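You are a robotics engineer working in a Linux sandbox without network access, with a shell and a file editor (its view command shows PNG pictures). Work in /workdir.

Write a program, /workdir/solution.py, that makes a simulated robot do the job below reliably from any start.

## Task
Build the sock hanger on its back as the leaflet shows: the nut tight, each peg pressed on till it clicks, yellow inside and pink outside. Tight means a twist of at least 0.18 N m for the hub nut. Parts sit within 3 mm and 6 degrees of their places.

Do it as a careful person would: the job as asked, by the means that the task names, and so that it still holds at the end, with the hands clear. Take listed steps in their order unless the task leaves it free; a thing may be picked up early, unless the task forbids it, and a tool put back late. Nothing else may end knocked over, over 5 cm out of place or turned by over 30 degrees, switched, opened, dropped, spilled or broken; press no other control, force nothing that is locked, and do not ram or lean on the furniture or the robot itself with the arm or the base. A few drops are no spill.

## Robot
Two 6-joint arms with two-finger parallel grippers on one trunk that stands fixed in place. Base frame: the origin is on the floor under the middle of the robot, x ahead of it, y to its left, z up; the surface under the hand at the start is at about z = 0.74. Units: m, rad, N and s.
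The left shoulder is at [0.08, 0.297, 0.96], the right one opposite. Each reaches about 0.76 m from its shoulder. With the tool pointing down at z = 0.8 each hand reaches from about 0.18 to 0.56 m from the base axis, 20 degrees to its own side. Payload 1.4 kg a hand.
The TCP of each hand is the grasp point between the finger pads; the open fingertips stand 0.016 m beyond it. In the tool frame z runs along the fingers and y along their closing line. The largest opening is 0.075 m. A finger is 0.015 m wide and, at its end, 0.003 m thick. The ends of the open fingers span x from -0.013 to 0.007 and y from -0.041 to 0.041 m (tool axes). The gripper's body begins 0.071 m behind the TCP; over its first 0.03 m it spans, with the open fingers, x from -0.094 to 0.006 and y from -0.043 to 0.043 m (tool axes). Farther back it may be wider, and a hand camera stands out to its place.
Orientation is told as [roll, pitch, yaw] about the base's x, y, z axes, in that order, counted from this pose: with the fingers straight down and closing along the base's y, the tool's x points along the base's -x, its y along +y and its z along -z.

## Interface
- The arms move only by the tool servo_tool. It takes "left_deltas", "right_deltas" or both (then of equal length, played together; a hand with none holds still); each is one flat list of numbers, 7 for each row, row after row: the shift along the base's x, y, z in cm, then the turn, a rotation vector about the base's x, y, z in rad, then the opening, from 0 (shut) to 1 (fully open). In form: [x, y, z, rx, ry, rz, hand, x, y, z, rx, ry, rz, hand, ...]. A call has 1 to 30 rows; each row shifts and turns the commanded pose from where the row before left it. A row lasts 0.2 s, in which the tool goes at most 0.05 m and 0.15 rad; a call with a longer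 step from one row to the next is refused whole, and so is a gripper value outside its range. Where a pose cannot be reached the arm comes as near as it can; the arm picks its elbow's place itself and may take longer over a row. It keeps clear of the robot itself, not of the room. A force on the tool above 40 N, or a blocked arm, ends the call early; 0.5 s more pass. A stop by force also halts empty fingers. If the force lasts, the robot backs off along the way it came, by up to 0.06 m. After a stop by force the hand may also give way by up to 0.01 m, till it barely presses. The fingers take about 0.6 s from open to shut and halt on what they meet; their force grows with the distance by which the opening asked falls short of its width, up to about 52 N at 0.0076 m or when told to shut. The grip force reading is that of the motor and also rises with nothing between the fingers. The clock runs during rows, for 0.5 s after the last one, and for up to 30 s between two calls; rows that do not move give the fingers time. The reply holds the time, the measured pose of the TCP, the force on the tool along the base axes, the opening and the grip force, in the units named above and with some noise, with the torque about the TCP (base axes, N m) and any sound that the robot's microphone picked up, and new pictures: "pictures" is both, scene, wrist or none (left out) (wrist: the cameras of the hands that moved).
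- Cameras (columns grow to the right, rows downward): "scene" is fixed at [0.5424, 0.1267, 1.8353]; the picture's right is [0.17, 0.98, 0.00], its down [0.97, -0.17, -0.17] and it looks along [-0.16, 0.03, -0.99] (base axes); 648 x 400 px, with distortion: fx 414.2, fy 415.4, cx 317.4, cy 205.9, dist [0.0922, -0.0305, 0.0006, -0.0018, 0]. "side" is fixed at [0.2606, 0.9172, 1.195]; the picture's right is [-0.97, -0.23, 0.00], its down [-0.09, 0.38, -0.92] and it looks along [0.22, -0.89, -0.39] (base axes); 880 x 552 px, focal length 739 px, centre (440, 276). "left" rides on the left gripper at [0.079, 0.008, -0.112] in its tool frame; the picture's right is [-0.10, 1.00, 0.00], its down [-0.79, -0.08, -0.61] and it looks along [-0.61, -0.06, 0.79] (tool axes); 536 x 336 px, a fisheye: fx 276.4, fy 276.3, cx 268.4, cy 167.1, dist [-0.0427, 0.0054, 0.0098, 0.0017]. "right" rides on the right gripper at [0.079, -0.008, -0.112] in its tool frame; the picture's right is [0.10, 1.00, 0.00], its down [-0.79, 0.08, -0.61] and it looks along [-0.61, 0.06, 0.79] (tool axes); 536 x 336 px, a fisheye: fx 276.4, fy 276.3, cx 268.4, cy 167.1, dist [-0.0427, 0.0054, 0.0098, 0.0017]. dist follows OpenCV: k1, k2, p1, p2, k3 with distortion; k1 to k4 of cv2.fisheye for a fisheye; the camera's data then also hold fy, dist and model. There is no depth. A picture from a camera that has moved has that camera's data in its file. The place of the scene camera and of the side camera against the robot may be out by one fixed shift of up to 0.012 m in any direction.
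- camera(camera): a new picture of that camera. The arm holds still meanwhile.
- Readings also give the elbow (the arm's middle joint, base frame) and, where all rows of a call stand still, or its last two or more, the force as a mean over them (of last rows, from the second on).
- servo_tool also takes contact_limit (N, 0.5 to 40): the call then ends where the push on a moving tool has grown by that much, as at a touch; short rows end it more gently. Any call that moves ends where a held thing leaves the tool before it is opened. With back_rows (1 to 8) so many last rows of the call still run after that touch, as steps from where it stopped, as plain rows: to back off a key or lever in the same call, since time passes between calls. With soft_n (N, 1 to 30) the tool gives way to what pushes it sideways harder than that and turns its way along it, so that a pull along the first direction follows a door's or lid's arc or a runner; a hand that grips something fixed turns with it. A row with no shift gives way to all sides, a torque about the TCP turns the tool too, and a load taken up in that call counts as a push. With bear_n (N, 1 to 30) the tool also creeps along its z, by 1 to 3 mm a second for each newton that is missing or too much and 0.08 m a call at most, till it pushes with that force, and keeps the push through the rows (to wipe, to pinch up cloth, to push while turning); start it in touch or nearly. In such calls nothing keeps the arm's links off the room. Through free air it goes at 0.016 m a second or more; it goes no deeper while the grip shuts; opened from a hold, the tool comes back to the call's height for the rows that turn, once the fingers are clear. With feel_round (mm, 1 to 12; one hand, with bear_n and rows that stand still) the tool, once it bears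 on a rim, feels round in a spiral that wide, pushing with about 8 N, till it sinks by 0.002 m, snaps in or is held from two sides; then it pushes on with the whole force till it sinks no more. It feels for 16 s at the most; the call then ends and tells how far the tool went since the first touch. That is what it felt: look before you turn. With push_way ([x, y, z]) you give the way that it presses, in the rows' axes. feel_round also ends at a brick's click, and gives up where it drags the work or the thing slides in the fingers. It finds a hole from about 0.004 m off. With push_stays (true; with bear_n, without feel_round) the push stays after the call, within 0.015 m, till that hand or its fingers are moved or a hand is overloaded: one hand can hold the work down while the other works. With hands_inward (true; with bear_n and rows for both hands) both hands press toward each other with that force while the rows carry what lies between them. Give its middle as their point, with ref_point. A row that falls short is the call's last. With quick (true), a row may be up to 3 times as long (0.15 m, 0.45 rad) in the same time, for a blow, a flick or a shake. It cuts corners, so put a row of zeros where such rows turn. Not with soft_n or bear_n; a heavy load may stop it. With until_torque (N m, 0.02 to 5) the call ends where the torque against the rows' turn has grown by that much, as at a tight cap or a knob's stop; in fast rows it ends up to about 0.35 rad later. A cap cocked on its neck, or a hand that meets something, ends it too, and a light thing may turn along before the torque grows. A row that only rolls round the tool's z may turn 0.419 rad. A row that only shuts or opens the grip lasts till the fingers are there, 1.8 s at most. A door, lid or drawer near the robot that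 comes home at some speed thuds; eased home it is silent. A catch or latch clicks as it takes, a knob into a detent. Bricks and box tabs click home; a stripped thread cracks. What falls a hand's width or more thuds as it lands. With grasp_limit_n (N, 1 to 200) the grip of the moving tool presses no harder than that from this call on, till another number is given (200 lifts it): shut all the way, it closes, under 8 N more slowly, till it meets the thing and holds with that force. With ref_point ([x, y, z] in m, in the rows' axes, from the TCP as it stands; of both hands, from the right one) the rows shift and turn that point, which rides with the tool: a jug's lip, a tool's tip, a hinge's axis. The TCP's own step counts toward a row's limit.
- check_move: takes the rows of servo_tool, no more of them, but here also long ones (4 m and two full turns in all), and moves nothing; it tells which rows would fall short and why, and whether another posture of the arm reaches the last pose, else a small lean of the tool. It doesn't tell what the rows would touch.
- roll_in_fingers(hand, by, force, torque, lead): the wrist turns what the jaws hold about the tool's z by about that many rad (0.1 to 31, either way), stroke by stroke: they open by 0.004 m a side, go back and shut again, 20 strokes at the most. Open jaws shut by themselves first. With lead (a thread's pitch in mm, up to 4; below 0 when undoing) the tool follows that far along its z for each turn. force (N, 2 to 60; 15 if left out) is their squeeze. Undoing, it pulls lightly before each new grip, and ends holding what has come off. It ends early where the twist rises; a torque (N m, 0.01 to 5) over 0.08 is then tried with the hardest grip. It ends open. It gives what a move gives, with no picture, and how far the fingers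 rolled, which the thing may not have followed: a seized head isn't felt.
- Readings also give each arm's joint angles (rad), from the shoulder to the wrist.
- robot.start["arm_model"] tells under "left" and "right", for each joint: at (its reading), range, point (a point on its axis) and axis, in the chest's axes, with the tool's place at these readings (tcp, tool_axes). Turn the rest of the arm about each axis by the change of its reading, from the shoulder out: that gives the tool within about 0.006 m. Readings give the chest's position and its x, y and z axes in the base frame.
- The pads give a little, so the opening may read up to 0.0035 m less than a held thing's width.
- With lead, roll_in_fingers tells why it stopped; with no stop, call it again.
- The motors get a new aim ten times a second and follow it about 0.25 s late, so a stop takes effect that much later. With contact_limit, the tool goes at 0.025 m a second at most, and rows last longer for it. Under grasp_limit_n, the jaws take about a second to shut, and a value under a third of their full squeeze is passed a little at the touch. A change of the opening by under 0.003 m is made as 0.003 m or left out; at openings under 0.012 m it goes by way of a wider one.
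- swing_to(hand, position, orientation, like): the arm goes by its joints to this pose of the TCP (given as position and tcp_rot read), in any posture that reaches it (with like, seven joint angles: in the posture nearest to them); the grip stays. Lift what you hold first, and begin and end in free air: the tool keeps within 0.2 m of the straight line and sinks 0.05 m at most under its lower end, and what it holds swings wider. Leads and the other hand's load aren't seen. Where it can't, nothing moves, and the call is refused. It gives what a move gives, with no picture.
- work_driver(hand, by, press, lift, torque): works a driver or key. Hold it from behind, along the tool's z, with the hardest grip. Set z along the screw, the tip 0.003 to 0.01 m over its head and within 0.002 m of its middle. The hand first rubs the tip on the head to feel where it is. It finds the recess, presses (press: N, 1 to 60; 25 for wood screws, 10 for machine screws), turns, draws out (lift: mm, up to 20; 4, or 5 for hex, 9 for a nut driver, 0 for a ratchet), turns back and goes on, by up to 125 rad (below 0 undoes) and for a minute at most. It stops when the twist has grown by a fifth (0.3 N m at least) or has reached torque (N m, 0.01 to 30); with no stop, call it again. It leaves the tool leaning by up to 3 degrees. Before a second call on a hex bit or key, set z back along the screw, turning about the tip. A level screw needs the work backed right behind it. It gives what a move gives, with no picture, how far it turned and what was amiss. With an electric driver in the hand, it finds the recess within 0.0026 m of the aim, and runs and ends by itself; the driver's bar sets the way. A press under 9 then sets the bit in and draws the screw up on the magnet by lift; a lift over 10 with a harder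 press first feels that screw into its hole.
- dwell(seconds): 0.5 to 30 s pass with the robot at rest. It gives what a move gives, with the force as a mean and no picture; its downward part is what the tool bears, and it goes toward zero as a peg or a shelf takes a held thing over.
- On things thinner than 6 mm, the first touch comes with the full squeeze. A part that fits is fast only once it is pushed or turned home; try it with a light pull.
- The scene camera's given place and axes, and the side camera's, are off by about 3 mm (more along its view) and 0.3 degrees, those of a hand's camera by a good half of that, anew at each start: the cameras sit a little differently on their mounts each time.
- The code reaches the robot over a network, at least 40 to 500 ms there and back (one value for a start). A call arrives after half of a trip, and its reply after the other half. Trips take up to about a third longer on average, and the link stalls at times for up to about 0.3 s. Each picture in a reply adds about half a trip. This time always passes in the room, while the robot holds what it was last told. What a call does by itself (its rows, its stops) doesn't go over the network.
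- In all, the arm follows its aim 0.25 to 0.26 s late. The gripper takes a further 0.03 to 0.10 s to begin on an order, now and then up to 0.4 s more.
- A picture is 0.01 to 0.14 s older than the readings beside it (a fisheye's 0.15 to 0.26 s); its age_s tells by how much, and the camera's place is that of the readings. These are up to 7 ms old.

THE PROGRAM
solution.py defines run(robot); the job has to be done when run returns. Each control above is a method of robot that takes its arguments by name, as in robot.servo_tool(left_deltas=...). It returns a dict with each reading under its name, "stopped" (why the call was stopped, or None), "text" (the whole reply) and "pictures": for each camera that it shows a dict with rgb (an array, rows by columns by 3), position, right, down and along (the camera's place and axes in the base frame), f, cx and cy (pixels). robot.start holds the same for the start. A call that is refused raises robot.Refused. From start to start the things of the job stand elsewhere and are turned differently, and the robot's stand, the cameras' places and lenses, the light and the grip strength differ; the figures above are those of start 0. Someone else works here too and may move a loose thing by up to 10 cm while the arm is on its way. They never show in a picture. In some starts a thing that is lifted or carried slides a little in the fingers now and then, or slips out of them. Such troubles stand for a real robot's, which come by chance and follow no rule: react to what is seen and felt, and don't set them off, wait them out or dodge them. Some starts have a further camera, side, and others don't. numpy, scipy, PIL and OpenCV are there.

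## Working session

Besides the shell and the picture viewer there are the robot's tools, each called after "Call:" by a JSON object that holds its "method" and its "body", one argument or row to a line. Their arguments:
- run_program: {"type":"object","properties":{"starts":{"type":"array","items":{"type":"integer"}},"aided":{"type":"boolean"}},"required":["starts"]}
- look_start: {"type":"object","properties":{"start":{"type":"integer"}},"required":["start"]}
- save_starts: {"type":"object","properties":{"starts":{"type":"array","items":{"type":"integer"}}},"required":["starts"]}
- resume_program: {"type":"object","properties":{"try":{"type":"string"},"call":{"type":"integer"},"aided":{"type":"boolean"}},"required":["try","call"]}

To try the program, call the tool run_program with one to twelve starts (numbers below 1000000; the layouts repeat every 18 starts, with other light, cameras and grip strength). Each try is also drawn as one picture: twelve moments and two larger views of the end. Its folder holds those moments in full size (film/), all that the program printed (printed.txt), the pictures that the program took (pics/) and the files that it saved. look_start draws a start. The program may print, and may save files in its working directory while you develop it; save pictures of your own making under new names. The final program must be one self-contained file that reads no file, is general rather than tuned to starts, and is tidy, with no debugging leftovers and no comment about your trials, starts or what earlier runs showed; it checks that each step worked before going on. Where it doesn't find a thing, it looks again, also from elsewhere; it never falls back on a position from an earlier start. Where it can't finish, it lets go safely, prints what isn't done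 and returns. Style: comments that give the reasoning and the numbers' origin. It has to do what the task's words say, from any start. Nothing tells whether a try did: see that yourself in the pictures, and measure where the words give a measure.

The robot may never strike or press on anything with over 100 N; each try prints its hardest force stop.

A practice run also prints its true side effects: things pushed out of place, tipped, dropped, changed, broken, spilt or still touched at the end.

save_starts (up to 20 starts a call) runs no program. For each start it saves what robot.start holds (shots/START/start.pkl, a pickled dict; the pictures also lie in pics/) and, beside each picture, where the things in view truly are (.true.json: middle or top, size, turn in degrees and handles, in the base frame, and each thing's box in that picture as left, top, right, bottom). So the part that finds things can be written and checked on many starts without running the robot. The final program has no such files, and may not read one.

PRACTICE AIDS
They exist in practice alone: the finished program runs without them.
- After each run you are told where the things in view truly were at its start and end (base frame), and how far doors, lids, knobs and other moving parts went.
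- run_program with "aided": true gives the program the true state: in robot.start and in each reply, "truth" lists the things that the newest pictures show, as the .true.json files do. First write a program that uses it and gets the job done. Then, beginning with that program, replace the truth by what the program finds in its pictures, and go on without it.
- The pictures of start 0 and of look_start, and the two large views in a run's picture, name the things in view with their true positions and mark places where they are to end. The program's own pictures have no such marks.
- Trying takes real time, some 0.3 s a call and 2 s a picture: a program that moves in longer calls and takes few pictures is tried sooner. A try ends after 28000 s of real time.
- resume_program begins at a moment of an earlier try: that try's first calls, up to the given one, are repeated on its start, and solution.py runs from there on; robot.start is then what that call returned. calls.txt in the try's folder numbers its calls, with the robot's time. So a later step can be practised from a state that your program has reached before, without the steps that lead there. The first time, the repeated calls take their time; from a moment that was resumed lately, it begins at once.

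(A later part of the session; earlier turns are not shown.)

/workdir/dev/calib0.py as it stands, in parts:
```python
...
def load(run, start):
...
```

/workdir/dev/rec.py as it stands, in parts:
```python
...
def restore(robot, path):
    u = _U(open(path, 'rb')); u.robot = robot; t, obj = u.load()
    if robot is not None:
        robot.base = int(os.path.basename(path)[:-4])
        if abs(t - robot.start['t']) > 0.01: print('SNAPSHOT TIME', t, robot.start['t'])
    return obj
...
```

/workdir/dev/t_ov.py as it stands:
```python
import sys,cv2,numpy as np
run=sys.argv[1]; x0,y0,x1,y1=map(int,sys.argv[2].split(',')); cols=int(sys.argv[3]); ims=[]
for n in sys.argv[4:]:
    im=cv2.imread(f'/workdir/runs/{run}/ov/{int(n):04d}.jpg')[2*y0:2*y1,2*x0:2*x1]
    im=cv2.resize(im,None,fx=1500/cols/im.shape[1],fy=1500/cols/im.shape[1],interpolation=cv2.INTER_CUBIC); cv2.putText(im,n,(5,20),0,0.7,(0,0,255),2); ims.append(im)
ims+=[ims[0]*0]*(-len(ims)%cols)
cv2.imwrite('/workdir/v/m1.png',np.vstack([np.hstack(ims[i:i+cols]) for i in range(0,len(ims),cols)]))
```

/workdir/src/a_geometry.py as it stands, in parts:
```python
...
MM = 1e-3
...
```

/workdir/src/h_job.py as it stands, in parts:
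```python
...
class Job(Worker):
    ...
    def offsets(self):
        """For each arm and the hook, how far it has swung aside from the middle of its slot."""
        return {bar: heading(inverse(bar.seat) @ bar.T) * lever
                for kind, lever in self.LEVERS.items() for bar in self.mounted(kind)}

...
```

View /workdir/runs/037_start178/film.png

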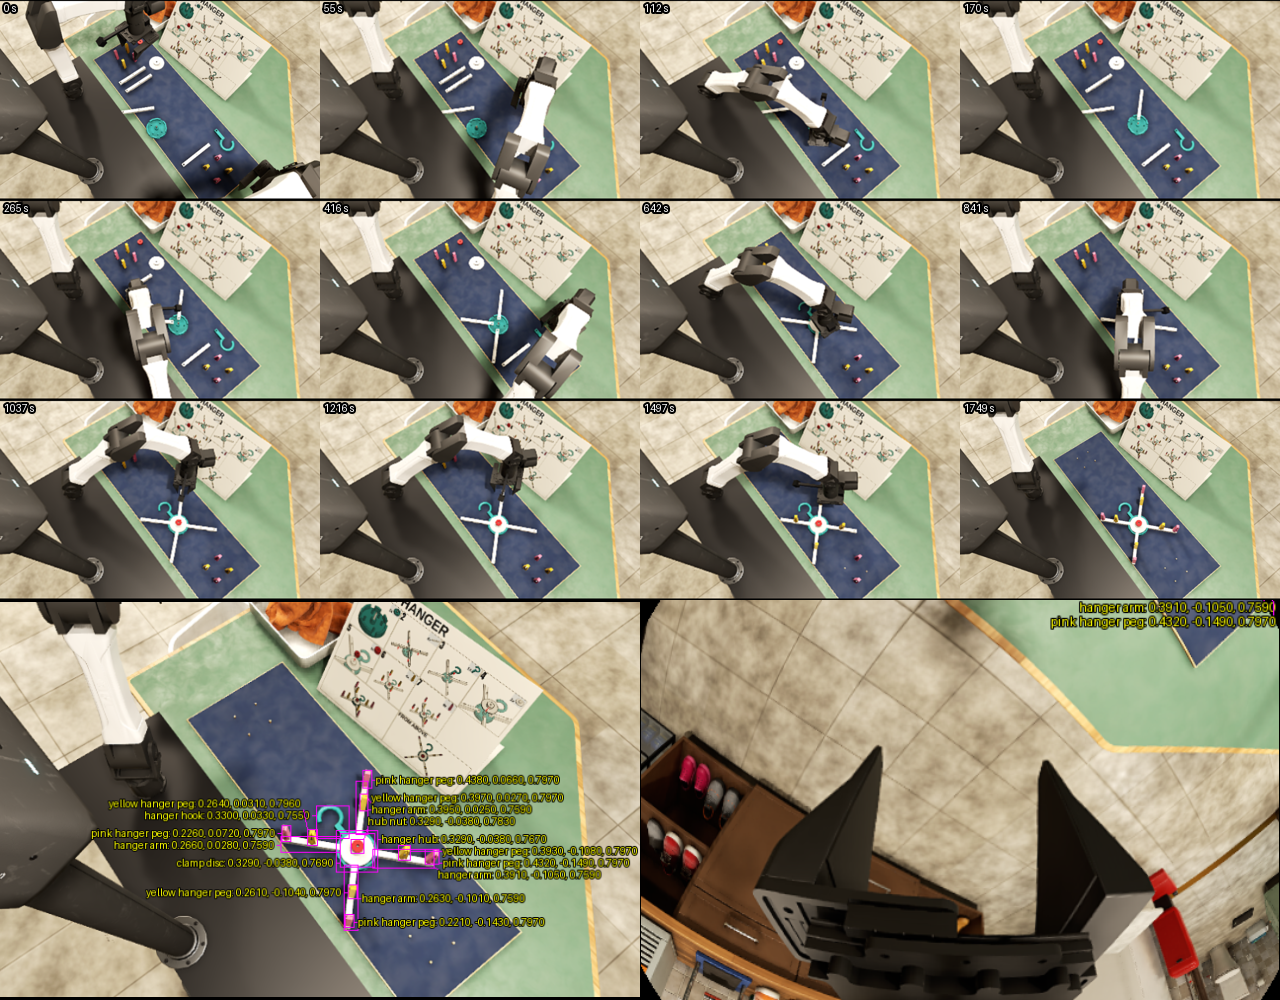

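```bash
cd /workdir/dev; cat > end037.txt <<'EOF'
168 hub 397 3 0 | arm 463 66 43 | arm 332 -61 -136 | arm 333 68 134 | arm 461 -61 -44 | hook 396 74 92 | y 330 71 134 | y 465 69 -136 | y 329 -64 -136 | y 464 -64 -45 | p 506 107 -135 | p 291 111 134 | p 504 -104 -45 | p 289 -103 -135
169 hub 448 -137 179 | arm 513 -73 45 | arm 383 -201 -135 | arm 512 -202 -45 | arm 384 -72 134 | hook 448 -209 -90 | y 514 -205 134 | y 381 -204 44 | y 515 -71 45 | y 381 -70 135 | p 342 -30 -46 | p 341 -243 44 | p 555 -31 44 | p 554 -244 -45
170 hub 446 -69 1 | arm 510 -4 46 | arm 383 -135 -134 | arm 381 -5 135 | arm 511 -133 -44 | hook 446 2 89 | y 514 -136 135 | y 380 -138 46 | y 513 -1 46 | y 378 -3 135 | p 338 36 -45 | p 341 -178 46 | p 552 39 45 | p 554 -175 -44
171 hub 384 -23 13 | arm 433 54 58 | arm 335 -99 -123 | arm 306 25 149 | arm 461 -71 -32 | hook 367 47 103 | y 435 57 -122 | y 303 27 148 | y 333 -102 -122 | y 464 -73 -33 | p 465 105 -122 | p 255 57 148 | p 511 -103 -33 | p 302 -150 57
172 hub 395 49 0 | arm 461 112 44 | arm 460 -16 -45 | arm 331 113 135 | arm 331 -16 -135 | hook 395 120 90 | y 462 -19 136 | y 328 -19 45 | y 328 116 135 | y 464 115 -135 | p 502 -58 135 | p 504 153 45 | p 289 -58 -135 | p 289 156 135
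173 hub 417 -33 90 | arm 481 -98 -46 | arm 352 31 135 | arm 354 -99 -133 | arm 481 32 46 | hook 346 -34 -179 | y 483 35 46 | y 484 -101 135 | y 350 34 135 | y 351 -102 -134 | p 523 -141 136 | p 522 76 46 | p 313 -142 -134 | p 310 73 136
174 hub 448 -31 89 | arm 510 -97 -47 | arm 385 35 134 | arm 382 -94 -136 | arm 513 33 44 | hook 376 -28 177 | y 516 36 44 | y 513 -99 133 | y 382 38 134 | y 379 -97 -136 | p 551 -140 134 | p 556 75 43 | p 339 -136 -135 | p 343 78 134
175 hub 347 -84 2 | arm 280 -22 137 | arm 410 -18 46 | arm 285 -151 -133 | arm 415 -145 -42 | hook 344 -12 92 | y 278 -19 -44 | y 413 -15 -134 | y 283 -153 47 | y 417 -148 -43 | p 451 26 -133 | p 237 19 -44 | p 244 -194 -133 | p 459 -186 -43
176 hub 393 -35 7 | arm 449 36 51 | arm 336 -106 -129 | arm 321 22 141 | arm 464 -92 -38 | hook 383 36 99 | y 452 39 -128 | y 318 24 142 | y 467 -94 -38 | y 333 -109 51 | p 487 82 -128 | p 275 59 142 | p 511 -129 -38 | p 298 -152 -129
177 hub 390 -19 4 | arm 330 -88 -131 | arm 449 50 49 | arm 459 -78 -41 | arm 320 40 140 | hook 383 53 96 | y 317 42 140 | y 452 53 -130 | y 461 -80 -40 | y 328 -91 -130 | p 488 96 -131 | p 274 78 140 | p 504 -117 -41 | p 291 -133 -131
178 hub 329 -38 -1 | arm 395 25 44 | arm 263 -101 -136 | arm 266 28 133 | arm 391 -105 -47 | hook 330 33 89 | y 264 31 133 | y 397 27 -136 | y 261 -104 -136 | y 393 -108 -49 | p 438 66 -136 | p 226 72 133 | p 221 -143 -136 | p 432 -149 -47
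179 hub 433 -32 91 | arm 499 -94 -43 | arm 367 31 137 | arm 496 34 46 | arm 371 -99 -132 | hook 361 -34 -179 | y 368 -102 47 | y 364 33 -43 | y 502 -97 137 | y 499 37 45 | p 323 72 -44 | p 331 -143 47 | p 538 77 45 | p 542 -135 136
EOF
cat > t_end.py <<'EOF'
import sys, numpy as np
R = dict(arm=27 + 64.2, y=27 + 68.2, p=27 + 124.3, hook=71.4)
for line in open(sys.argv[1]):
    items = [x.split() for x in line.split('|')]
    k, _, hx, hy, ha = items[0]; hub = complex(float(hx), float(hy)); ha = np.radians(float(ha))
    out = {}
    for kind, x, y, a in items[1:]:
        z = (complex(float(x), float(y)) - hub) * np.exp(-1j * ha)
        noms = [90] if kind == 'hook' else [45, 135, -135, -45]
        n = min(noms, key=lambda n: abs(z - R[kind] * np.exp(1j * np.radians(n))))
        d = (z * np.exp(-1j * np.radians(n)) - R[kind])
        da = (float(a) - np.degrees(ha) - n + 90) % 180 - 90
        out.setdefault(kind, []).append((d, da))
    print(k, ' '.join(f'{kind}: max {max(abs(d) for d, _ in v):.1f} mm {max(abs(a) for _, a in v):.0f} deg;' for kind, v in out.items()), 'pink aside', [round(d.imag, 1) for d, _ in out['p']])
EOF
python t_end.py end037.txt
```

```text
168 arm: max 2.1 mm 2 deg; hook: max 1.1 mm 2 deg; y: max 1.5 mm 1 deg; p: max 3.6 mm 1 deg; pink aside [np.float64(-3.5), np.float64(-1.4), np.float64(0.0), np.float64(-1.4)]
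169 arm: max 0.9 mm 1 deg; hook: max 1.4 mm 1 deg; y: max 1.7 mm 1 deg; p: max 2.0 mm 1 deg; pink aside [np.float64(1.9), np.float64(1.9), np.float64(1.9), np.float64(1.9)]
170 arm: max 0.9 mm 1 deg; hook: max 1.3 mm 2 deg; y: max 1.0 mm 1 deg; p: max 1.2 mm 1 deg; pink aside [np.float64(-0.5), np.float64(0.2), np.float64(-1.2), np.float64(-1.2)]
171 arm: max 1.5 mm 1 deg; hook: max 1.0 mm 0 deg; y: max 1.8 mm 1 deg; p: max 2.2 mm 1 deg; pink aside [np.float64(-0.9), np.float64(0.5), np.float64(-0.5), np.float64(-2.2)]
172 arm: max 2.1 mm 1 deg; hook: max 0.4 mm 0 deg; y: max 2.1 mm 1 deg; p: max 3.6 mm 0 deg; pink aside [np.float64(0.0), np.float64(-3.5), np.float64(0.7), np.float64(-0.7)]
173 arm: max 2.1 mm 2 deg; hook: max 1.1 mm 1 deg; y: max 2.1 mm 1 deg; p: max 3.6 mm 1 deg; pink aside [np.float64(-1.4), np.float64(2.8), np.float64(3.5), np.float64(0.7)]
174 arm: max 1.4 mm 1 deg; hook: max 1.9 mm 2 deg; y: max 1.2 mm 1 deg; p: max 2.1 mm 1 deg; pink aside [np.float64(-1.6), np.float64(1.2), np.float64(-0.2), np.float64(-0.2)]
175 arm: max 1.8 mm 1 deg; hook: max 0.8 mm 0 deg; y: max 1.2 mm 1 deg; p: max 1.8 mm 1 deg; pink aside [np.float64(-1.0), np.float64(-0.3), np.float64(-0.3), np.float64(1.8)]
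176 arm: max 1.2 mm 1 deg; hook: max 1.3 mm 2 deg; y: max 1.7 mm 1 deg; p: max 2.9 mm 1 deg; pink aside [np.float64(-2.0), np.float64(-1.4), np.float64(-1.4), np.float64(-2.8)]
177 arm: max 1.4 mm 1 deg; hook: max 2.2 mm 2 deg; y: max 1.9 mm 1 deg; p: max 2.9 mm 1 deg; pink aside [np.float64(1.5), np.float64(2.9), np.float64(0.8), np.float64(0.1)]
178 arm: max 1.9 mm 1 deg; hook: max 0.5 mm 0 deg; y: max 2.6 mm 3 deg; p: max 3.0 mm 1 deg; pink aside [np.float64(-0.9), np.float64(-2.3), np.float64(0.5), np.float64(-3.0)]
179 arm: max 1.9 mm 2 deg; hook: max 1.0 mm 0 deg; y: max 1.9 mm 1 deg; p: max 3.8 mm 1 deg; pink aside [np.float64(1.6), np.float64(3.7), np.float64(0.2), np.float64(1.6)]
```

```bash
cd /workdir/dev; cat main3.py; cd ../runs; for d in 035_start* 036_start*; do echo "== $d"; grep -i -E "offset|straighten" $d/trace.txt | cut -c1-170 | head -12; done 2>/dev/null | head -150
```

```text
import glob
def find_snapshot(t):
    if t <= 0: return None
    for d in sorted(glob.glob('/workdir/runs/*/snap'))[::-1]:
        try: times = {l.split()[0]: float(l.split()[1]) for l in open(d[:-4] + 'calls.txt')}
        except OSError: continue
        for f in os.listdir(d):
            if abs(times.get(f[:-4], -9) - t) < 0.051: print('from', d[14:-5], f); return d + '/' + f
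    print('NO SNAPSHOT'); raise SystemExit
_run = run
def run(robot):
    robot = Rec(robot); say = instrument(robot)
    path = find_snapshot(robot.start['t']); job = path and restore(robot, path)
    fm = Job.find_missing
    def fm2(s):
        snapshot(robot, s); return fm(s)
    Job.find_missing = fm2
    mi = Mishap.__init__
    Mishap.__init__ = lambda s, *a: (say('MISHAP', *a), mi(s, *a))[1]
    st = Screwing.stroke
    def st2(s, undo=False):
        r = st(s, undo); say('stroke', s.hand.name, f'{s.angle:.1f} lean {180 - tilt(s.grip) / DEG:.0f}', undo, r, f'z {(s.nut.T - s.nut.seat)[2, 3] / MM:.1f}', say.err(s.nut), [round(heading(inverse(p.seat) @ p.T) / DEG, 1).item() for p in s.job.world.hanger() if p.kind in ("arm", "hook")]); return r
    Screwing.stroke = st2
    sn = Job.straighten
    def sn2(s, bar):
        a = heading(inverse(bar.seat) @ bar.T) / DEG; sn(s, bar); say(f'straighten {bar} {a:.1f} -> {heading(inverse(bar.seat) @ bar.T) / DEG:.1f}')
    Job.straighten = sn2
    try:
        if job:
            job.__dict__.update({k: v for k, v in Job(robot).__dict__.items() if k not in job.__dict__}); PREP(job)
            undone = job.build(); job.leave(); print(undone)
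        else: _run(robot)
    except Exception: print(traceback.format_exc()[-600:])
    finally: robot.save()
def PREP(job):
    for p in job.world.parts: p.__dict__.setdefault("stuck", 0)
== 035_start144
[446 t839] straighten white arm 2.4 -> -0.8
[457 t860] straighten white arm -2.0 -> 0.7
[469 t882] straighten white arm 3.3 -> 0.1
[480 t904] straighten teal hook 2.7 -> 0.2
== 035_start145
[425 t789] straighten white arm 2.5 -> -0.2
[437 t805] straighten white arm 1.6 -> -0.7
[448 t826] straighten white arm 1.2 -> -0.8
[461 t847] straighten white arm 0.6 -> -0.2
[473 t868] straighten teal hook 1.4 -> -2.3
== 035_start146
[412 t803] straighten white arm 2.4 -> -0.6
[425 t825] straighten white arm 3.3 -> -0.3
[435 t839] straighten white arm 3.4 -> -0.1
[446 t861] straighten white arm 2.4 -> 0.2
[456 t873] straighten teal hook 1.7 -> -1.5
== 035_start147
[387 t754] straighten white arm 3.2 -> -0.9
[397 t768] straighten white arm 2.6 -> -0.1
[410 t785] straighten teal hook 2.6 -> -0.4
== 035_start148
[477 t1044] straighten white arm 3.4 -> 0.2
[487 t1061] straighten white arm 3.6 -> -0.5
[497 t1076] straighten white arm 1.1 -> 0.5
[507 t1091] straighten teal hook 2.6 -> -1.6
== 035_start149
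[473 t1007] straighten white arm 1.9 -> -0.6
[484 t1025] straighten white arm 3.1 -> -0.5
[495 t1043] straighten white arm 3.3 -> -0.0
[505 t1060] straighten white arm 3.5 -> -0.5
[515 t1077] straighten teal hook 1.9 -> -1.7
[568 t1181] straighten white arm -1.8 -> 0.1
== 035_start150
[435 t876] straighten white arm 3.8 -> 0.7
[446 t896] straighten white arm 1.5 -> -1.1
[458 t918] straighten white arm 3.3 -> -0.7
== 035_start151
[438 t794] straighten white arm 1.3 -> 0.5
[449 t809] straighten white arm 1.1 -> 0.6
[460 t830] straighten white arm 3.0 -> 0.5
[472 t850] straighten white arm -1.7 -> 0.8
[482 t863] straighten teal hook 3.5 -> -2.9
== 035_start152
[439 t829] straighten white arm 3.2 -> 0.4
[450 t843] straighten white arm 3.6 -> 0.4
[463 t866] straighten white arm 4.4 -> -1.5
[476 t890] straighten white arm -3.5 -> 0.6
[486 t906] straighten teal hook -2.5 -> 0.3
== 035_start153
[448 t1050] straighten white arm 3.1 -> -0.9
[459 t1069] straighten white arm 2.2 -> -1.7
[469 t1089] straighten white arm 2.0 -> 0.6
[480 t1116] straighten white arm 2.3 -> -0.1
[491 t1133] straighten teal hook 2.2 -> -2.2
[544 t1247] straighten white arm 1.4 -> 0.8
== 035_start154
[394 t844] straighten white arm 1.8 -> 0.0
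[404 t861] straighten white arm 3.5 -> -0.9
[415 t884] straighten white arm 1.2 -> -0.5
[428 t908] straighten white arm 2.7 -> 0.1
[438 t923] straighten teal hook 2.9 -> -2.4
== 035_start155
[549 t1012] straighten white arm 2.8 -> 1.9
[559 t1027] straighten white arm 3.2 -> -1.1
[572 t1053] straighten white arm 1.5 -> -0.5
== 036_start156
[454 t878] straighten white arm 1.5 -> 0.1
[465 t901] straighten white arm 2.8 -> -0.0
[477 t924] straighten white arm 3.3 -> -0.8
[488 t944] straighten white arm 2.5 -> -0.4
== 036_start157
== 036_start158
[383 t783] straighten white arm 3.3 -> -2.0
[394 t806] straighten white arm 2.2 -> -0.2
[405 t828] straighten white arm 2.6 -> -0.1
[417 t850] straighten white arm 3.4 -> -0.6
[427 t864] straighten teal hook 1.7 -> -2.5
[475 t960] straighten white arm -2.1 -> 0.7
== 036_start159
[437 t814] straighten white arm 2.4 -> -0.2
[451 t837] straighten white arm 3.1 -> -1.0
[463 t857] straighten white arm 3.7 -> -1.5
[474 t870] straighten teal hook 2.3 -> -1.4
[528 t959] straighten white arm -2.0 -> -0.0
[541 t980] straighten white arm -2.8 -> 0.6
[552 t995] straighten white arm -1.6 -> 0.5
[563 t1015] straighten white arm -1.7 -> -0.0
[611 t1106] straighten white arm 1.4 -> -0.2
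[623 t1122] straighten white arm 3.8 -> -0.9
== 036_start160
[470 t838] straighten white arm 2.7 -> -0.1
[482 t858] straighten white arm 3.0 -> -0.9
[496 t879] straighten white arm 2.8 -> 0.0
[509 t900] straighten white arm 2.9 -> -0.6
[523 t921] straighten teal hook 2.8 -> -0.0
[569 t1003] straighten white arm -1.6 -> 0.1
[615 t1084] straighten teal hook 2.7 -> -1.7
== 036_start161
[390 t754] straighten white arm 1.8 -> -1.4
[400 t767] straighten white arm 2.3 -> 0.1
[412 t787] straighten white arm 4.7 -> -0.8
[423 t808] straighten white arm -1.1 -> 0.2
[434 t829] straighten teal hook 2.4 -> -1.9
[488 t924] straighten white arm -2.4 -> -1.5
== 036_start162
[452 t952] straighten white arm -1.3 -> 0.7
[465 t978] straighten white arm 3.4 -> 0.4
[476 t995] straighten white arm 2.6 -> -0.7
[488 t1012] straighten teal hook 2.4 -> -2.8
== 036_start163
[417 t783] straighten white arm -2.5 -> -0.4
[428 t799] straighten white arm 2.2 -> -0.4
[441 t822] straighten white arm 2.8 -> -0.2
[454 t837] straighten teal hook 2.7 -> -0.5
== 036_start164
[408 t761] straighten white arm 1.6 -> -0.1
[421 t783] straighten white arm 3.2 -> -0.5
[431 t796] straighten white arm 2.9 -> -1.1
[445 t819] straighten white arm 0.7 -> 0.1
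== 036_start165
[405 t902] straighten white arm 3.1 -> 0.7
[417 t927] straighten white arm 2.5 -> 0.6
[429 t951] straighten white arm 2.6 -> 0.8
[442 t977] straighten white arm 3.0 -> -0.9
[453 t995] straighten teal hook 1.9 -> 0.2
== 036_start166
[510 t1081] straighten white arm 2.4 -> -1.2
[521 t1104] straighten white arm 1.4 -> 0.4
[532 t1127] straighten white arm 3.0 -> 0.9
[542 t1143] straighten white arm 3.8 -> -0.3
[554 t1161] straighten teal hook 3.2 -> -1.4
[609 t1265] straighten white arm -1.4 -> -1.3
== 036_start167
[447 t856] straighten white arm 3.4 -> 1.0
[458 t874] straighten white arm 2.2 -> -0.0
[468 t889] straighten white arm 3.5 -> -0.1
[478 t902] straighten white arm 3.8 -> -1.0
[488 t916] straighten teal hook 2.4 -> -0.8
```

```bash
cd /workdir; python - <<'EOF'
import json,glob
f=sorted(glob.glob('shots/*/pics/*scene*.true.json'))[:1] or sorted(glob.glob('shots/**/*.true.json',recursive=True))[:1]
print(f); d=json.load(open(f[0])); print(json.dumps(d)[:900])
EOF
cat dev/lib.py; sed -n 1,400p runs/036_start159/trace.txt | grep -E "stroke|straighten|look_at" | cut -c1-150 | sed -n 20,90p
```

```text
['shots/0/pics/000_scene.true.json']
{"time_s": 0.0, "things": [{"name": "hanger hub", "centre": [0.435, 0.118, 0.766], "size": [0.088, 0.086, 0.039], "yaw": -95.0, "tilt": 0, "foot_top_z": [0.747, 0.786], "box": [290, 217, 324, 252]}, {"name": "hanger arm", "centre": [0.343, 0.228, 0.759], "size": [0.142, 0.013, 0.024], "yaw": 167.0, "tilt": 0, "foot_top_z": [0.747, 0.771], "box": [338, 195, 344, 220]}, {"name": "hanger arm", "centre": [0.424, 0.275, 0.759], "size": [0.142, 0.013, 0.024], "yaw": 0.0, "tilt": 0, "foot_top_z": [0.747, 0.771], "box": [358, 194, 373, 247]}, {"name": "hanger arm", "centre": [0.402, -0.036, 0.759], "size": [0.142, 0.013, 0.024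], "yaw": 103.0, "tilt": 0, "foot_top_z": [0.747, 0.771], "box": [219, 219, 273, 245]}, {"name": "hanger arm", "centre": [0.424, -0.125, 0.759], "size": [0.142, 0.013, 0.024], "yaw": 0.0, "tilt": 0, "foot_top_z": [0.747, 0.771], "box": [206, 219, 219, 275]}, {"name": "hange
import glob, pickle, json, sys, time
for _f in sorted(glob.glob('/workdir/src/[a-z]_*.py')): exec(compile(open(_f).read(), _f, 'exec'))
exec(compile(open('/workdir/dev/rec.py').read(), 'rec.py', 'exec'))
def unpack(r):
    r = dict(r); r['pictures'] = {k: dict(v, rgb=cv2.imdecode(np.frombuffer(v['rgb'], np.uint8), 1)) for k, v in r['pictures'].items()}; return r
def load_log(run): return pickle.load(open(f'/workdir/runs/{run}/log.pkl', 'rb'))
class Fake:
    def __init__(s, start): s.start = start
def truth_of(st):
    T = {}
    for s in (st % 18, st % 18 + 18):
        for f in glob.glob(f'/workdir/shots/{s}/pics/*.true.json'):
            for t in json.load(open(f))['things']: T[(t['name'], tuple(np.round(t['centre'], 2)))] = t
    return list(T.values())
def kind_of(t):
    n = t['name']; kind = [k for k in ('nut', 'peg', 'arm', 'hub', 'hook', 'disc') if k in n][0]
    return kind, dict(nut='red', arm='white', disc='white', hub='teal', hook='teal').get(kind) or n.split()[0]
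def pose_of(t):
    kind = kind_of(t)[0]; R = turn(Z, (t['yaw'] + (90 if kind == 'hub' else 0)) * DEG)
    return pose([*t['centre'][:2], t['foot_top_z'][0]]) @ R @ pose(-SOLIDS[kind].middle * [1, 1, 0])
def sheet(ims, cols, out='/workdir/v/m1.png'):
    ims = list(ims) + [ims[0] * 0] * (-len(ims) % cols)
    cv2.imwrite(out, np.vstack([np.hstack(ims[i:i + cols]) for i in range(0, len(ims), cols)])[..., ::-1])
class Replay(Rec):
    """Plays back a log; calls must come in the same order (moves may be dropped or added)."""
    def __init__(s, run, at):
        s.all = load_log(run); s.base0 = int(open(f'/workdir/runs/{run}/trace.txt').read(12).split()[0][1:]) if s.all[0][2]['t'] > 0 else 0
        s.k = at - s.base0; s.start = s.last = unpack(s.all[s.k][2]); s.Refused = KeyError
    def n(s): return s.k + s.base0
    def __getattr__(s, name):
        def call(**kw):
            if s.k + 1 >= len(s.all): raise Stop('log over')
            if kw.get('pictures') or name == 'camera':
                while not s.all[s.k + 1][2]['pictures']: s.k += 1
            elif s.all[s.k + 1][2]['pictures']: return dict(s.last, pictures={})
            s.k += 1; r = unpack(s.all[s.k][2]); s.last = r if 't' in r else s.last
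            return r
        return call
def replay(run, snap):
    import os
    robot = Replay(run, int(os.path.basename(snap)[:-4])); obj = restore(robot, snap if snap[0] == '/' else f'/workdir/runs/{snap}')
    os.makedirs('/tmp/rp', exist_ok=True); os.chdir('/tmp/rp'); return robot, obj, instrument(robot)
[335 t616] stroke right 3.5 lean 0 False None z 2.6 None [2.5, 2.6, 1.8, 3.1, 3.3]
[345 t637] stroke right 3.5 lean 0 False None z 2.0 None [3.1, 3.2, 1.8, 3.5, 3.6]
[354 t659] stroke right 3.5 lean 0 False None z 1.6 None [2.8, 3.2, 1.4, 3.4, 3.5]
[363 t680] stroke right 3.5 lean 0 False None z 1.1 None [3.1, 3.7, 1.4, 3.7, 3.7]
[374 t703] stroke right 3.5 lean 0 False None z 0.5 None [3.0, 3.6, 1.3, 3.6, 3.5]
[387 t729] stroke right 3.5 lean 0 False None z 0.0 None [2.9, 3.5, 0.9, 3.7, 3.6]
[398 t750] stroke right 3.5 lean 0 False 0.586639281229415 z 0.0 None [2.1, 2.7, -0.1, 3.3, 3.3]
[406 t761] stroke right 3.5 lean 0 False 0.20257286819053388 z 0.2 None [2.9, 3.4, 0.9, 4.0, 4.4]
[406 t761] look_at [ 0.41 -0.    0.77] 0.26
[410 t768] look_at [ 0.41 -0.    0.77] 0.26
[423 t790] stroke right 3.5 lean 0 True None z 0.3 None [2.4, 3.1, 0.5, 3.8, 3.9]
[437 t814] straighten white arm 2.4 -> -0.2
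[451 t837] straighten white arm 3.1 -> -1.0
[463 t857] straighten white arm 3.7 -> -1.5
[474 t870] straighten teal hook 2.3 -> -1.4
[486 t896] stroke left 3.5 lean 9 False 3.1725798505797176 z 0.0 None [-1.9, -2.6, -1.3, -1.5, -1.6]
[499 t915] stroke left 3.5 lean 9 False 0.06852430926372155 z 0.0 None [-1.8, -2.9, -1.3, -1.6, -0.8]
[499 t915] look_at [ 0.41 -0.    0.77] 0.26
[503 t920] look_at [ 0.41 -0.01  0.77] 0.26
[513 t942] stroke left 3.5 lean 9 True None z 0.4 None [-2.0, -2.8, -1.7, -1.7, -0.5]
[528 t959] straighten white arm -2.0 -> -0.0
[541 t980] straighten white arm -2.8 -> 0.6
[552 t995] straighten white arm -1.6 -> 0.5
[563 t1015] straighten white arm -1.7 -> -0.0
[573 t1044] stroke right 3.5 lean 0 False 2.9426371294500524 z 0.0 None [-0.4, 0.4, -0.4, 0.9, -0.3]
[585 t1062] stroke right 3.5 lean 0 False 0.07306556281029697 z 0.0 None [0.4, 1.3, 0.8, 1.5, 1.2]
[585 t1062] look_at [ 0.4  -0.01  0.77] 0.26
[589 t1069] look_at [ 0.41 -0.01  0.77] 0.26
[599 t1089] stroke right 3.5 lean 0 True None z 0.5 None [0.3, 1.4, 1.4, 1.6, 1.1]
[611 t1106] straighten white arm 1.4 -> -0.2
[623 t1122] straighten white arm 3.8 -> -0.9
[634 t1146] stroke right 3.5 lean 0 False None z 0.0 None [0.5, -0.8, 0.5, -1.5, 0.8]
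[644 t1164] stroke right 3.5 lean 0 False 0.408106270801307 z 0.0 None [0.5, -0.7, 0.7, -1.3, 1.4]
[652 t1176] stroke right 3.5 lean 0 False 0.47634806363753257 z 0.0 None [0.7, -0.7, 0.8, -1.3, 1.9]
[652 t1176] look_at [ 0.41 -0.01  0.77] 0.26
[656 t1182] look_at [ 0.41 -0.01  0.77] 0.26
[975 t1628] look_at [ 0.4  -0.01  0.77] 0.3
[977 t1631] look_at [0.51 0.1  0.8 ] 0.25
[979 t1634] look_at [ 0.3  -0.12  0.8 ] 0.25
```

```bash
cd /workdir/dev; cat > z.py <<'EOF'
from lib import *
import os
np.set_printoptions(precision=1, suppress=True, linewidth=200, sign=' ')
for d in sorted(glob.glob('/workdir/runs/03[56]_start*')):
    snaps = sorted(os.listdir(d + '/snap'), key=lambda f: int(f[:-4])); rows = []
    for f in snaps:
        job = restore(None, d + '/snap/' + f)
        if job.tight: rows.append([v / MM for v in job.offsets().values()]); c = job.corrections
    rows = np.array(rows)
    print(d[-12:], 'corr', c, 'accept', rows[0], 'later mean', rows[1:].mean(0), 'sd', rows[1:].std(0), 'max', np.abs(rows[1:].mean(0)).max().round(1))
EOF
python z.py
```

```text
035_start144 corr 1 accept [-2.1 -0.8 -0.2  0.6  0.7] later mean [-2.5 -1.7 -1.1  0.5  0.3] sd [ 1.1  2.6  0.8  1.1  0.5] max 2.5
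035_start145 corr 1 accept [-1.7 -1.6 -0.7  0.3 -1.8] later mean [-2.  -1.5 -0.4 -0.4 -1.8] sd [ 0.3  0.4  0.6  0.7  0.5] max 2.0
035_start146 corr 1 accept [-1.3 -0.8 -0.8 -0.3 -0.1] later mean [-2.8 -1.6 -1.4 -0.7 -0.9] sd [ 1.4  0.8  1.3  0.9  0.5] max 2.8
035_start147 corr 1 accept [-2.2 -0.8  0.6 -1.2  0.6] later mean [-2.7 -0.6  0.5 -1.5  0.2] sd [ 0.7  0.6  0.9  1.1  0.5] max 2.7
035_start148 corr 1 accept [-1.5 -0.   0.3  1.8 -0.7] later mean [-1.8 -0.  -0.2  1.8 -1.2] sd [ 1.   0.7  1.   0.6  0.5] max 1.8
035_start149 corr 2 accept [ 1.3  0.3  1.9  1.1  0.5] later mean [ 1.1  0.5  1.4  1.7  0.1] sd [ 0.8  0.6  0.7  0.7  0.5] max 1.7
035_start150 corr 1 accept [ 1.2 -2.6 -1.5 -0.3  1.7] later mean [-1.1 -5.5 -3.1 -2.3  1.1] sd [ 0.9  0.7  0.8  0.6  0.4] max 5.5
035_start151 corr 1 accept [-0.8  0.7 -0.4  0.2 -1.2] later mean [-1.9  0.2 -0.5 -0.5 -1.9] sd [ 1.1  0.8  1.1  0.6  0.7] max 1.9
035_start152 corr 1 accept [-0.6 -1.2 -1.2  0.4 -0.6] later mean [-1.  -0.9 -0.9  0.4 -0. ] sd [ 0.8  0.6  0.5  0.8  0.4] max 1.0
035_start153 corr 2 accept [-2.2 -0.3  1.1  1.  -1.2] later mean [-3.  -0.7  1.8  1.1 -0.6] sd [ 0.7  0.5  0.5  0.7  0.5] max 3.0
035_start154 corr 1 accept [-1.9 -1.7 -2.  -1.8 -1.5] later mean [-2.  -1.8 -2.6 -1.6 -2. ] sd [ 0.4  0.5  0.9  0.5  0.5] max 2.6
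035_start155 corr 1 accept [-0.6  0.7 -0.3  0.3  1.5] later mean [-2.4 -0.6 -1.2 -0.9  0.8] sd [ 1.2  0.5  0.7  0.6  0.6] max 2.4
036_start156 corr 1 accept [-0.9 -1.5 -2.1  0.2  1.4] later mean [-1.8 -2.9 -3.3 -0.8  0.2] sd [ 0.4  0.5  0.8  0.8  0.5] max 3.3
036_start157 corr 0 accept [-1.3 -2.4  2.   2.1 -0.1] later mean [-1.3 -2.2  2.9  2.4  0.3] sd [ 0.5  0.9  0.8  0.7  0.3] max 2.9
036_start158 corr 2 accept [ 0.1 -0.6  0.1 -1.1 -1.3] later mean [ 0.8  0.2  0.7  0.3  0.1] sd [ 0.6  1.4  0.3  0.6  0.5] max 0.8
036_start159 corr 3 accept [ 1.2 -1.4  2.7 -2.3  2. ] later mean [ 0.5 -2.5  1.6 -2.6  2.3] sd [ 0.5  0.9  0.9  0.9  0.5] max 2.6
036_start160 corr 3 accept [ 0.6  2.6  2.2  0.9  0.1] later mean [-1.3  1.2  0.9 -0.8 -0.5] sd [ 0.8  0.6  0.7  0.7  0.3] max 1.3
036_start161 corr 2 accept [-2.8  0.4  1.2 -1.4  0.8] later mean [-3.3 -0.2  1.8 -1.4  1. ] sd [ 0.5  0.9  0.8  0.6  0.3] max 3.3
036_start162 corr 1 accept [ 1.5  2.7  0.9  1.6 -1.4] later mean [ 1.4  1.8  0.8  1.1 -1.2] sd [ 0.7  0.6  0.7  0.7  0.4] max 1.8
036_start163 corr 1 accept [-1.1 -1.8  0.4 -1.6  0.5] later mean [-1.2 -1.6  0.7 -2.6  0.2] sd [ 0.9  0.7  0.8  0.7  0.6] max 2.6
036_start164 corr 1 accept [-2.1 -1.4  0.1  1.5  0.4] later mean [-3.  -2.  -0.5  1.2 -0.7] sd [ 1.   0.8  0.8  0.9  0.4] max 3.0
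036_start165 corr 1 accept [-1.6  0.3 -0.7 -2.1  1. ] later mean [-2.1  0.7 -0.3 -1.4  0.6] sd [ 0.7  0.4  0.4  0.7  0.5] max 2.1
036_start166 corr 2 accept [-0.7  2.1  0.3 -0.2  0.2] later mean [-1.   1.9 -0.1  0.6 -0.6] sd [ 0.6  1.2  0.8  1.   0.3] max 1.9
036_start167 corr 1 accept [ 0.4 -1.8 -2.3 -2.4  0.1] later mean [ 0.3 -1.8 -2.1 -1.  -0.1] sd [ 0.8  0.6  1.   0.7  0.4] max 2.1
```

```bash
cd /workdir/runs; grep -E "stroke|straighten|look_at|see" 035_start150/trace.txt | sed -n '/\[458 /,/\[520 /p' | cut -c1-170 | head -20; ls 035_start150/ov | tr '\n' ' ' | cut -c 600-1200
```

```text
[458 t918]   see right 0.2s ppeg:0.6/0.88 ypeg:1.0/0.79 warm:0.6/0.98 ypeg:0.4/0.49 ppeg:0.8/0.64 missing 16 []
[458 t918] straighten white arm 3.3 -> -0.7
[461 t927]   see right 0.4s thub:0.7/0.72 wdisc:0.9/0.77 warm:0.8/0.88 thook:0.5/0.56 warm:0.8/0.83 warm:0.6/1.00 rnut:1.0/0.72 warm:0.2/0.81 missing 16 []
[468 t943] stroke right 3.5 lean 0 False 2.9638175791303722 z 0.1 None [0.1, -2.3, -1.4, -1.1, 0.2]
[470 t950]   see right 0.7s thub:0.7/0.73 wdisc:1.0/0.78 warm:0.8/0.87 thook:0.5/0.59 warm:0.8/0.83 warm:0.6/0.98 rnut:1.0/0.70 warm:0.2/0.79 missing 16 []
[476 t958] stroke right 3.5 lean 0 False 0.08794802536125723 z 0.1 None [0.6, -1.6, -1.0, -0.4, 1.3]
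[476 t958] look_at [ 0.4  -0.04  0.77] 0.26
[480 t965]   see right 0.4s thub:0.7/0.71 wdisc:1.0/0.78 warm:0.8/0.82 warm:0.8/0.70 thook:0.8/0.71 warm:0.8/0.83 rnut:1.0/0.81 ppeg:0.5/0.95 warm:0.2/0.94 missing 16 []
[480 t965] look_at [ 0.4  -0.04  0.77] 0.26
[482 t969]   see right 0.7s thub:0.7/0.72 wdisc:1.0/0.78 thook:0.8/0.75 warm:0.8/0.89 warm:0.6/0.53 ypeg:1.0/0.76 warm:0.6/0.79 ppeg:1.0/0.94 rnut:1.0/0.73 ppeg:1.0/0.80 
[484 t976]   see right 0.3s ypeg:1.0/0.90 ppeg:1.0/0.76 ppeg:0.6/0.77 ypeg:0.5/0.59 warm:0.5/0.76 warm:0.5/0.76 thub:0.6/0.46 wdisc:0.8/0.60 warm:0.1/0.68 rnut:0.6/0.73 m
[487 t980]   see right 0.3s ypeg:1.0/0.85 ppeg:1.0/0.72 ppeg:0.8/0.65 ypeg:0.6/0.54 warm:0.5/0.80 warm:0.3/0.79 thub:0.1/0.66 wdisc:0.1/0.96 missing 16 []
[492 t988]   see right 0.4s ypeg*:0.5/0.77 thub:0.6/0.75 wdisc:0.8/0.78 warm:0.8/0.84 warm:0.8/0.69 ppeg:0.5/0.92 thook:0.6/0.68 warm:0.1/0.71 rnut:0.5/0.53 warm:0.3/0.83
[495 t992]   see right 0.4s ypeg*:0.5/0.69 warm:0.5/0.78 thub:0.3/0.76 wdisc:0.1/0.92 warm:0.8/0.84 ppeg:1.0/0.79 warm:0.7/0.64 warm:0.2/0.83 rnut:0.2/0.65 ypeg:0.4/0.81 
[503 t1001]   see right 0.5s ypeg*:0.5/0.87 warm:0.5/0.84 thub:0.3/0.73 wdisc:0.1/0.89 warm:0.8/0.84 ppeg:1.0/0.83 warm:0.7/0.64 warm:0.1/0.76 rnut:0.2/0.81 ypeg:0.4/0.76
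[512 t1015]   see right 0.4s ypeg:1.0/0.65 warm:0.5/0.76 thub:0.6/0.57 wdisc:0.9/0.70 warm:0.6/0.84 ppeg:1.0/0.82 warm:0.6/0.61 thook:0.6/0.65 warm:0.7/0.77 rnut:1.0/0.72
[514 t1020]   see right 0.4s ypeg:1.0/0.83 ppeg:1.0/0.84 ppeg:0.6/0.80 warm:0.8/0.78 warm:0.8/0.78 wdisc:0.5/0.65 thub:0.4/0.52 warm:0.1/0.86 rnut:0.3/0.71 missing 16 []
[518 t1025]   see right 0.3s ppeg:0.9/0.72 ypeg:1.0/0.76 ppeg:1.0/0.81 warm:0.8/0.76 warm:0.5/0.79 thub:0.3/0.55 wdisc:0.3/0.81 missing 16 []
[524 t1034]   see right 0.4s ypeg*:0.6/0.72 warm:0.8/0.87 thub:0.7/0.63 wdisc:1.0/0.75 warm:0.7/0.79 warm:0.8/0.82 thook:0.8/0.58 ypeg:0.3/0.70 rnut:1.0/0.58 warm:0.2/0.9
[527 t1038]   see right 0.4s ypeg*:0.5/0.65 warm:0.8/0.86 thub:0.6/0.60 wdisc:0.9/0.68 warm:0.6/0.79 warm:0.8/0.79 thook:0.8/0.58 ypeg:0.6/0.76 rnut:1.0/0.47 warm:0.3/0.9
jpg 0332.jpg 0342.jpg 0355.jpg 0367.jpg 0377.jpg 0385.jpg 0394.jpg 0402.jpg 0412.jpg 0414.jpg 0416.jpg 0427.jpg 0435.jpg 0438.jpg 0446.jpg 0449.jpg 0458.jpg 0461.jpg 0470.jpg 0480.jpg 0482.jpg 0484.jpg 0487.jpg 0492.jpg 0495.jpg 0503.jpg 0512.jpg 0514.jpg 0518.jpg 0524.jpg 0527.jpg 0536.jpg 0547.jpg 0555.jpg 0558.jpg 0562.jpg 0567.jpg 0570.jpg 0580.jpg 0590.jpg 0592.jpg 0594.jpg 0598.jpg 0603.jpg 0606.jpg 0613.jpg 0624.jpg 0627.jpg 0630.jpg 0635.jpg 0638.jpg 0643.jpg 0651.jpg 0654.jpg 0658.jpg 0664.jpg 0667.jpg 0673.jpg 0683.jpg 0686.jpg 0689.jpg 0694.jpg 0697.jpg 0705.jpg 0713.jpg 0716.jpg 071
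```

```bash
cd /workdir/dev; python t_ov.py 035_start150 150,0,390,200 2 470 480 482 492
```

```text
(no output)
```

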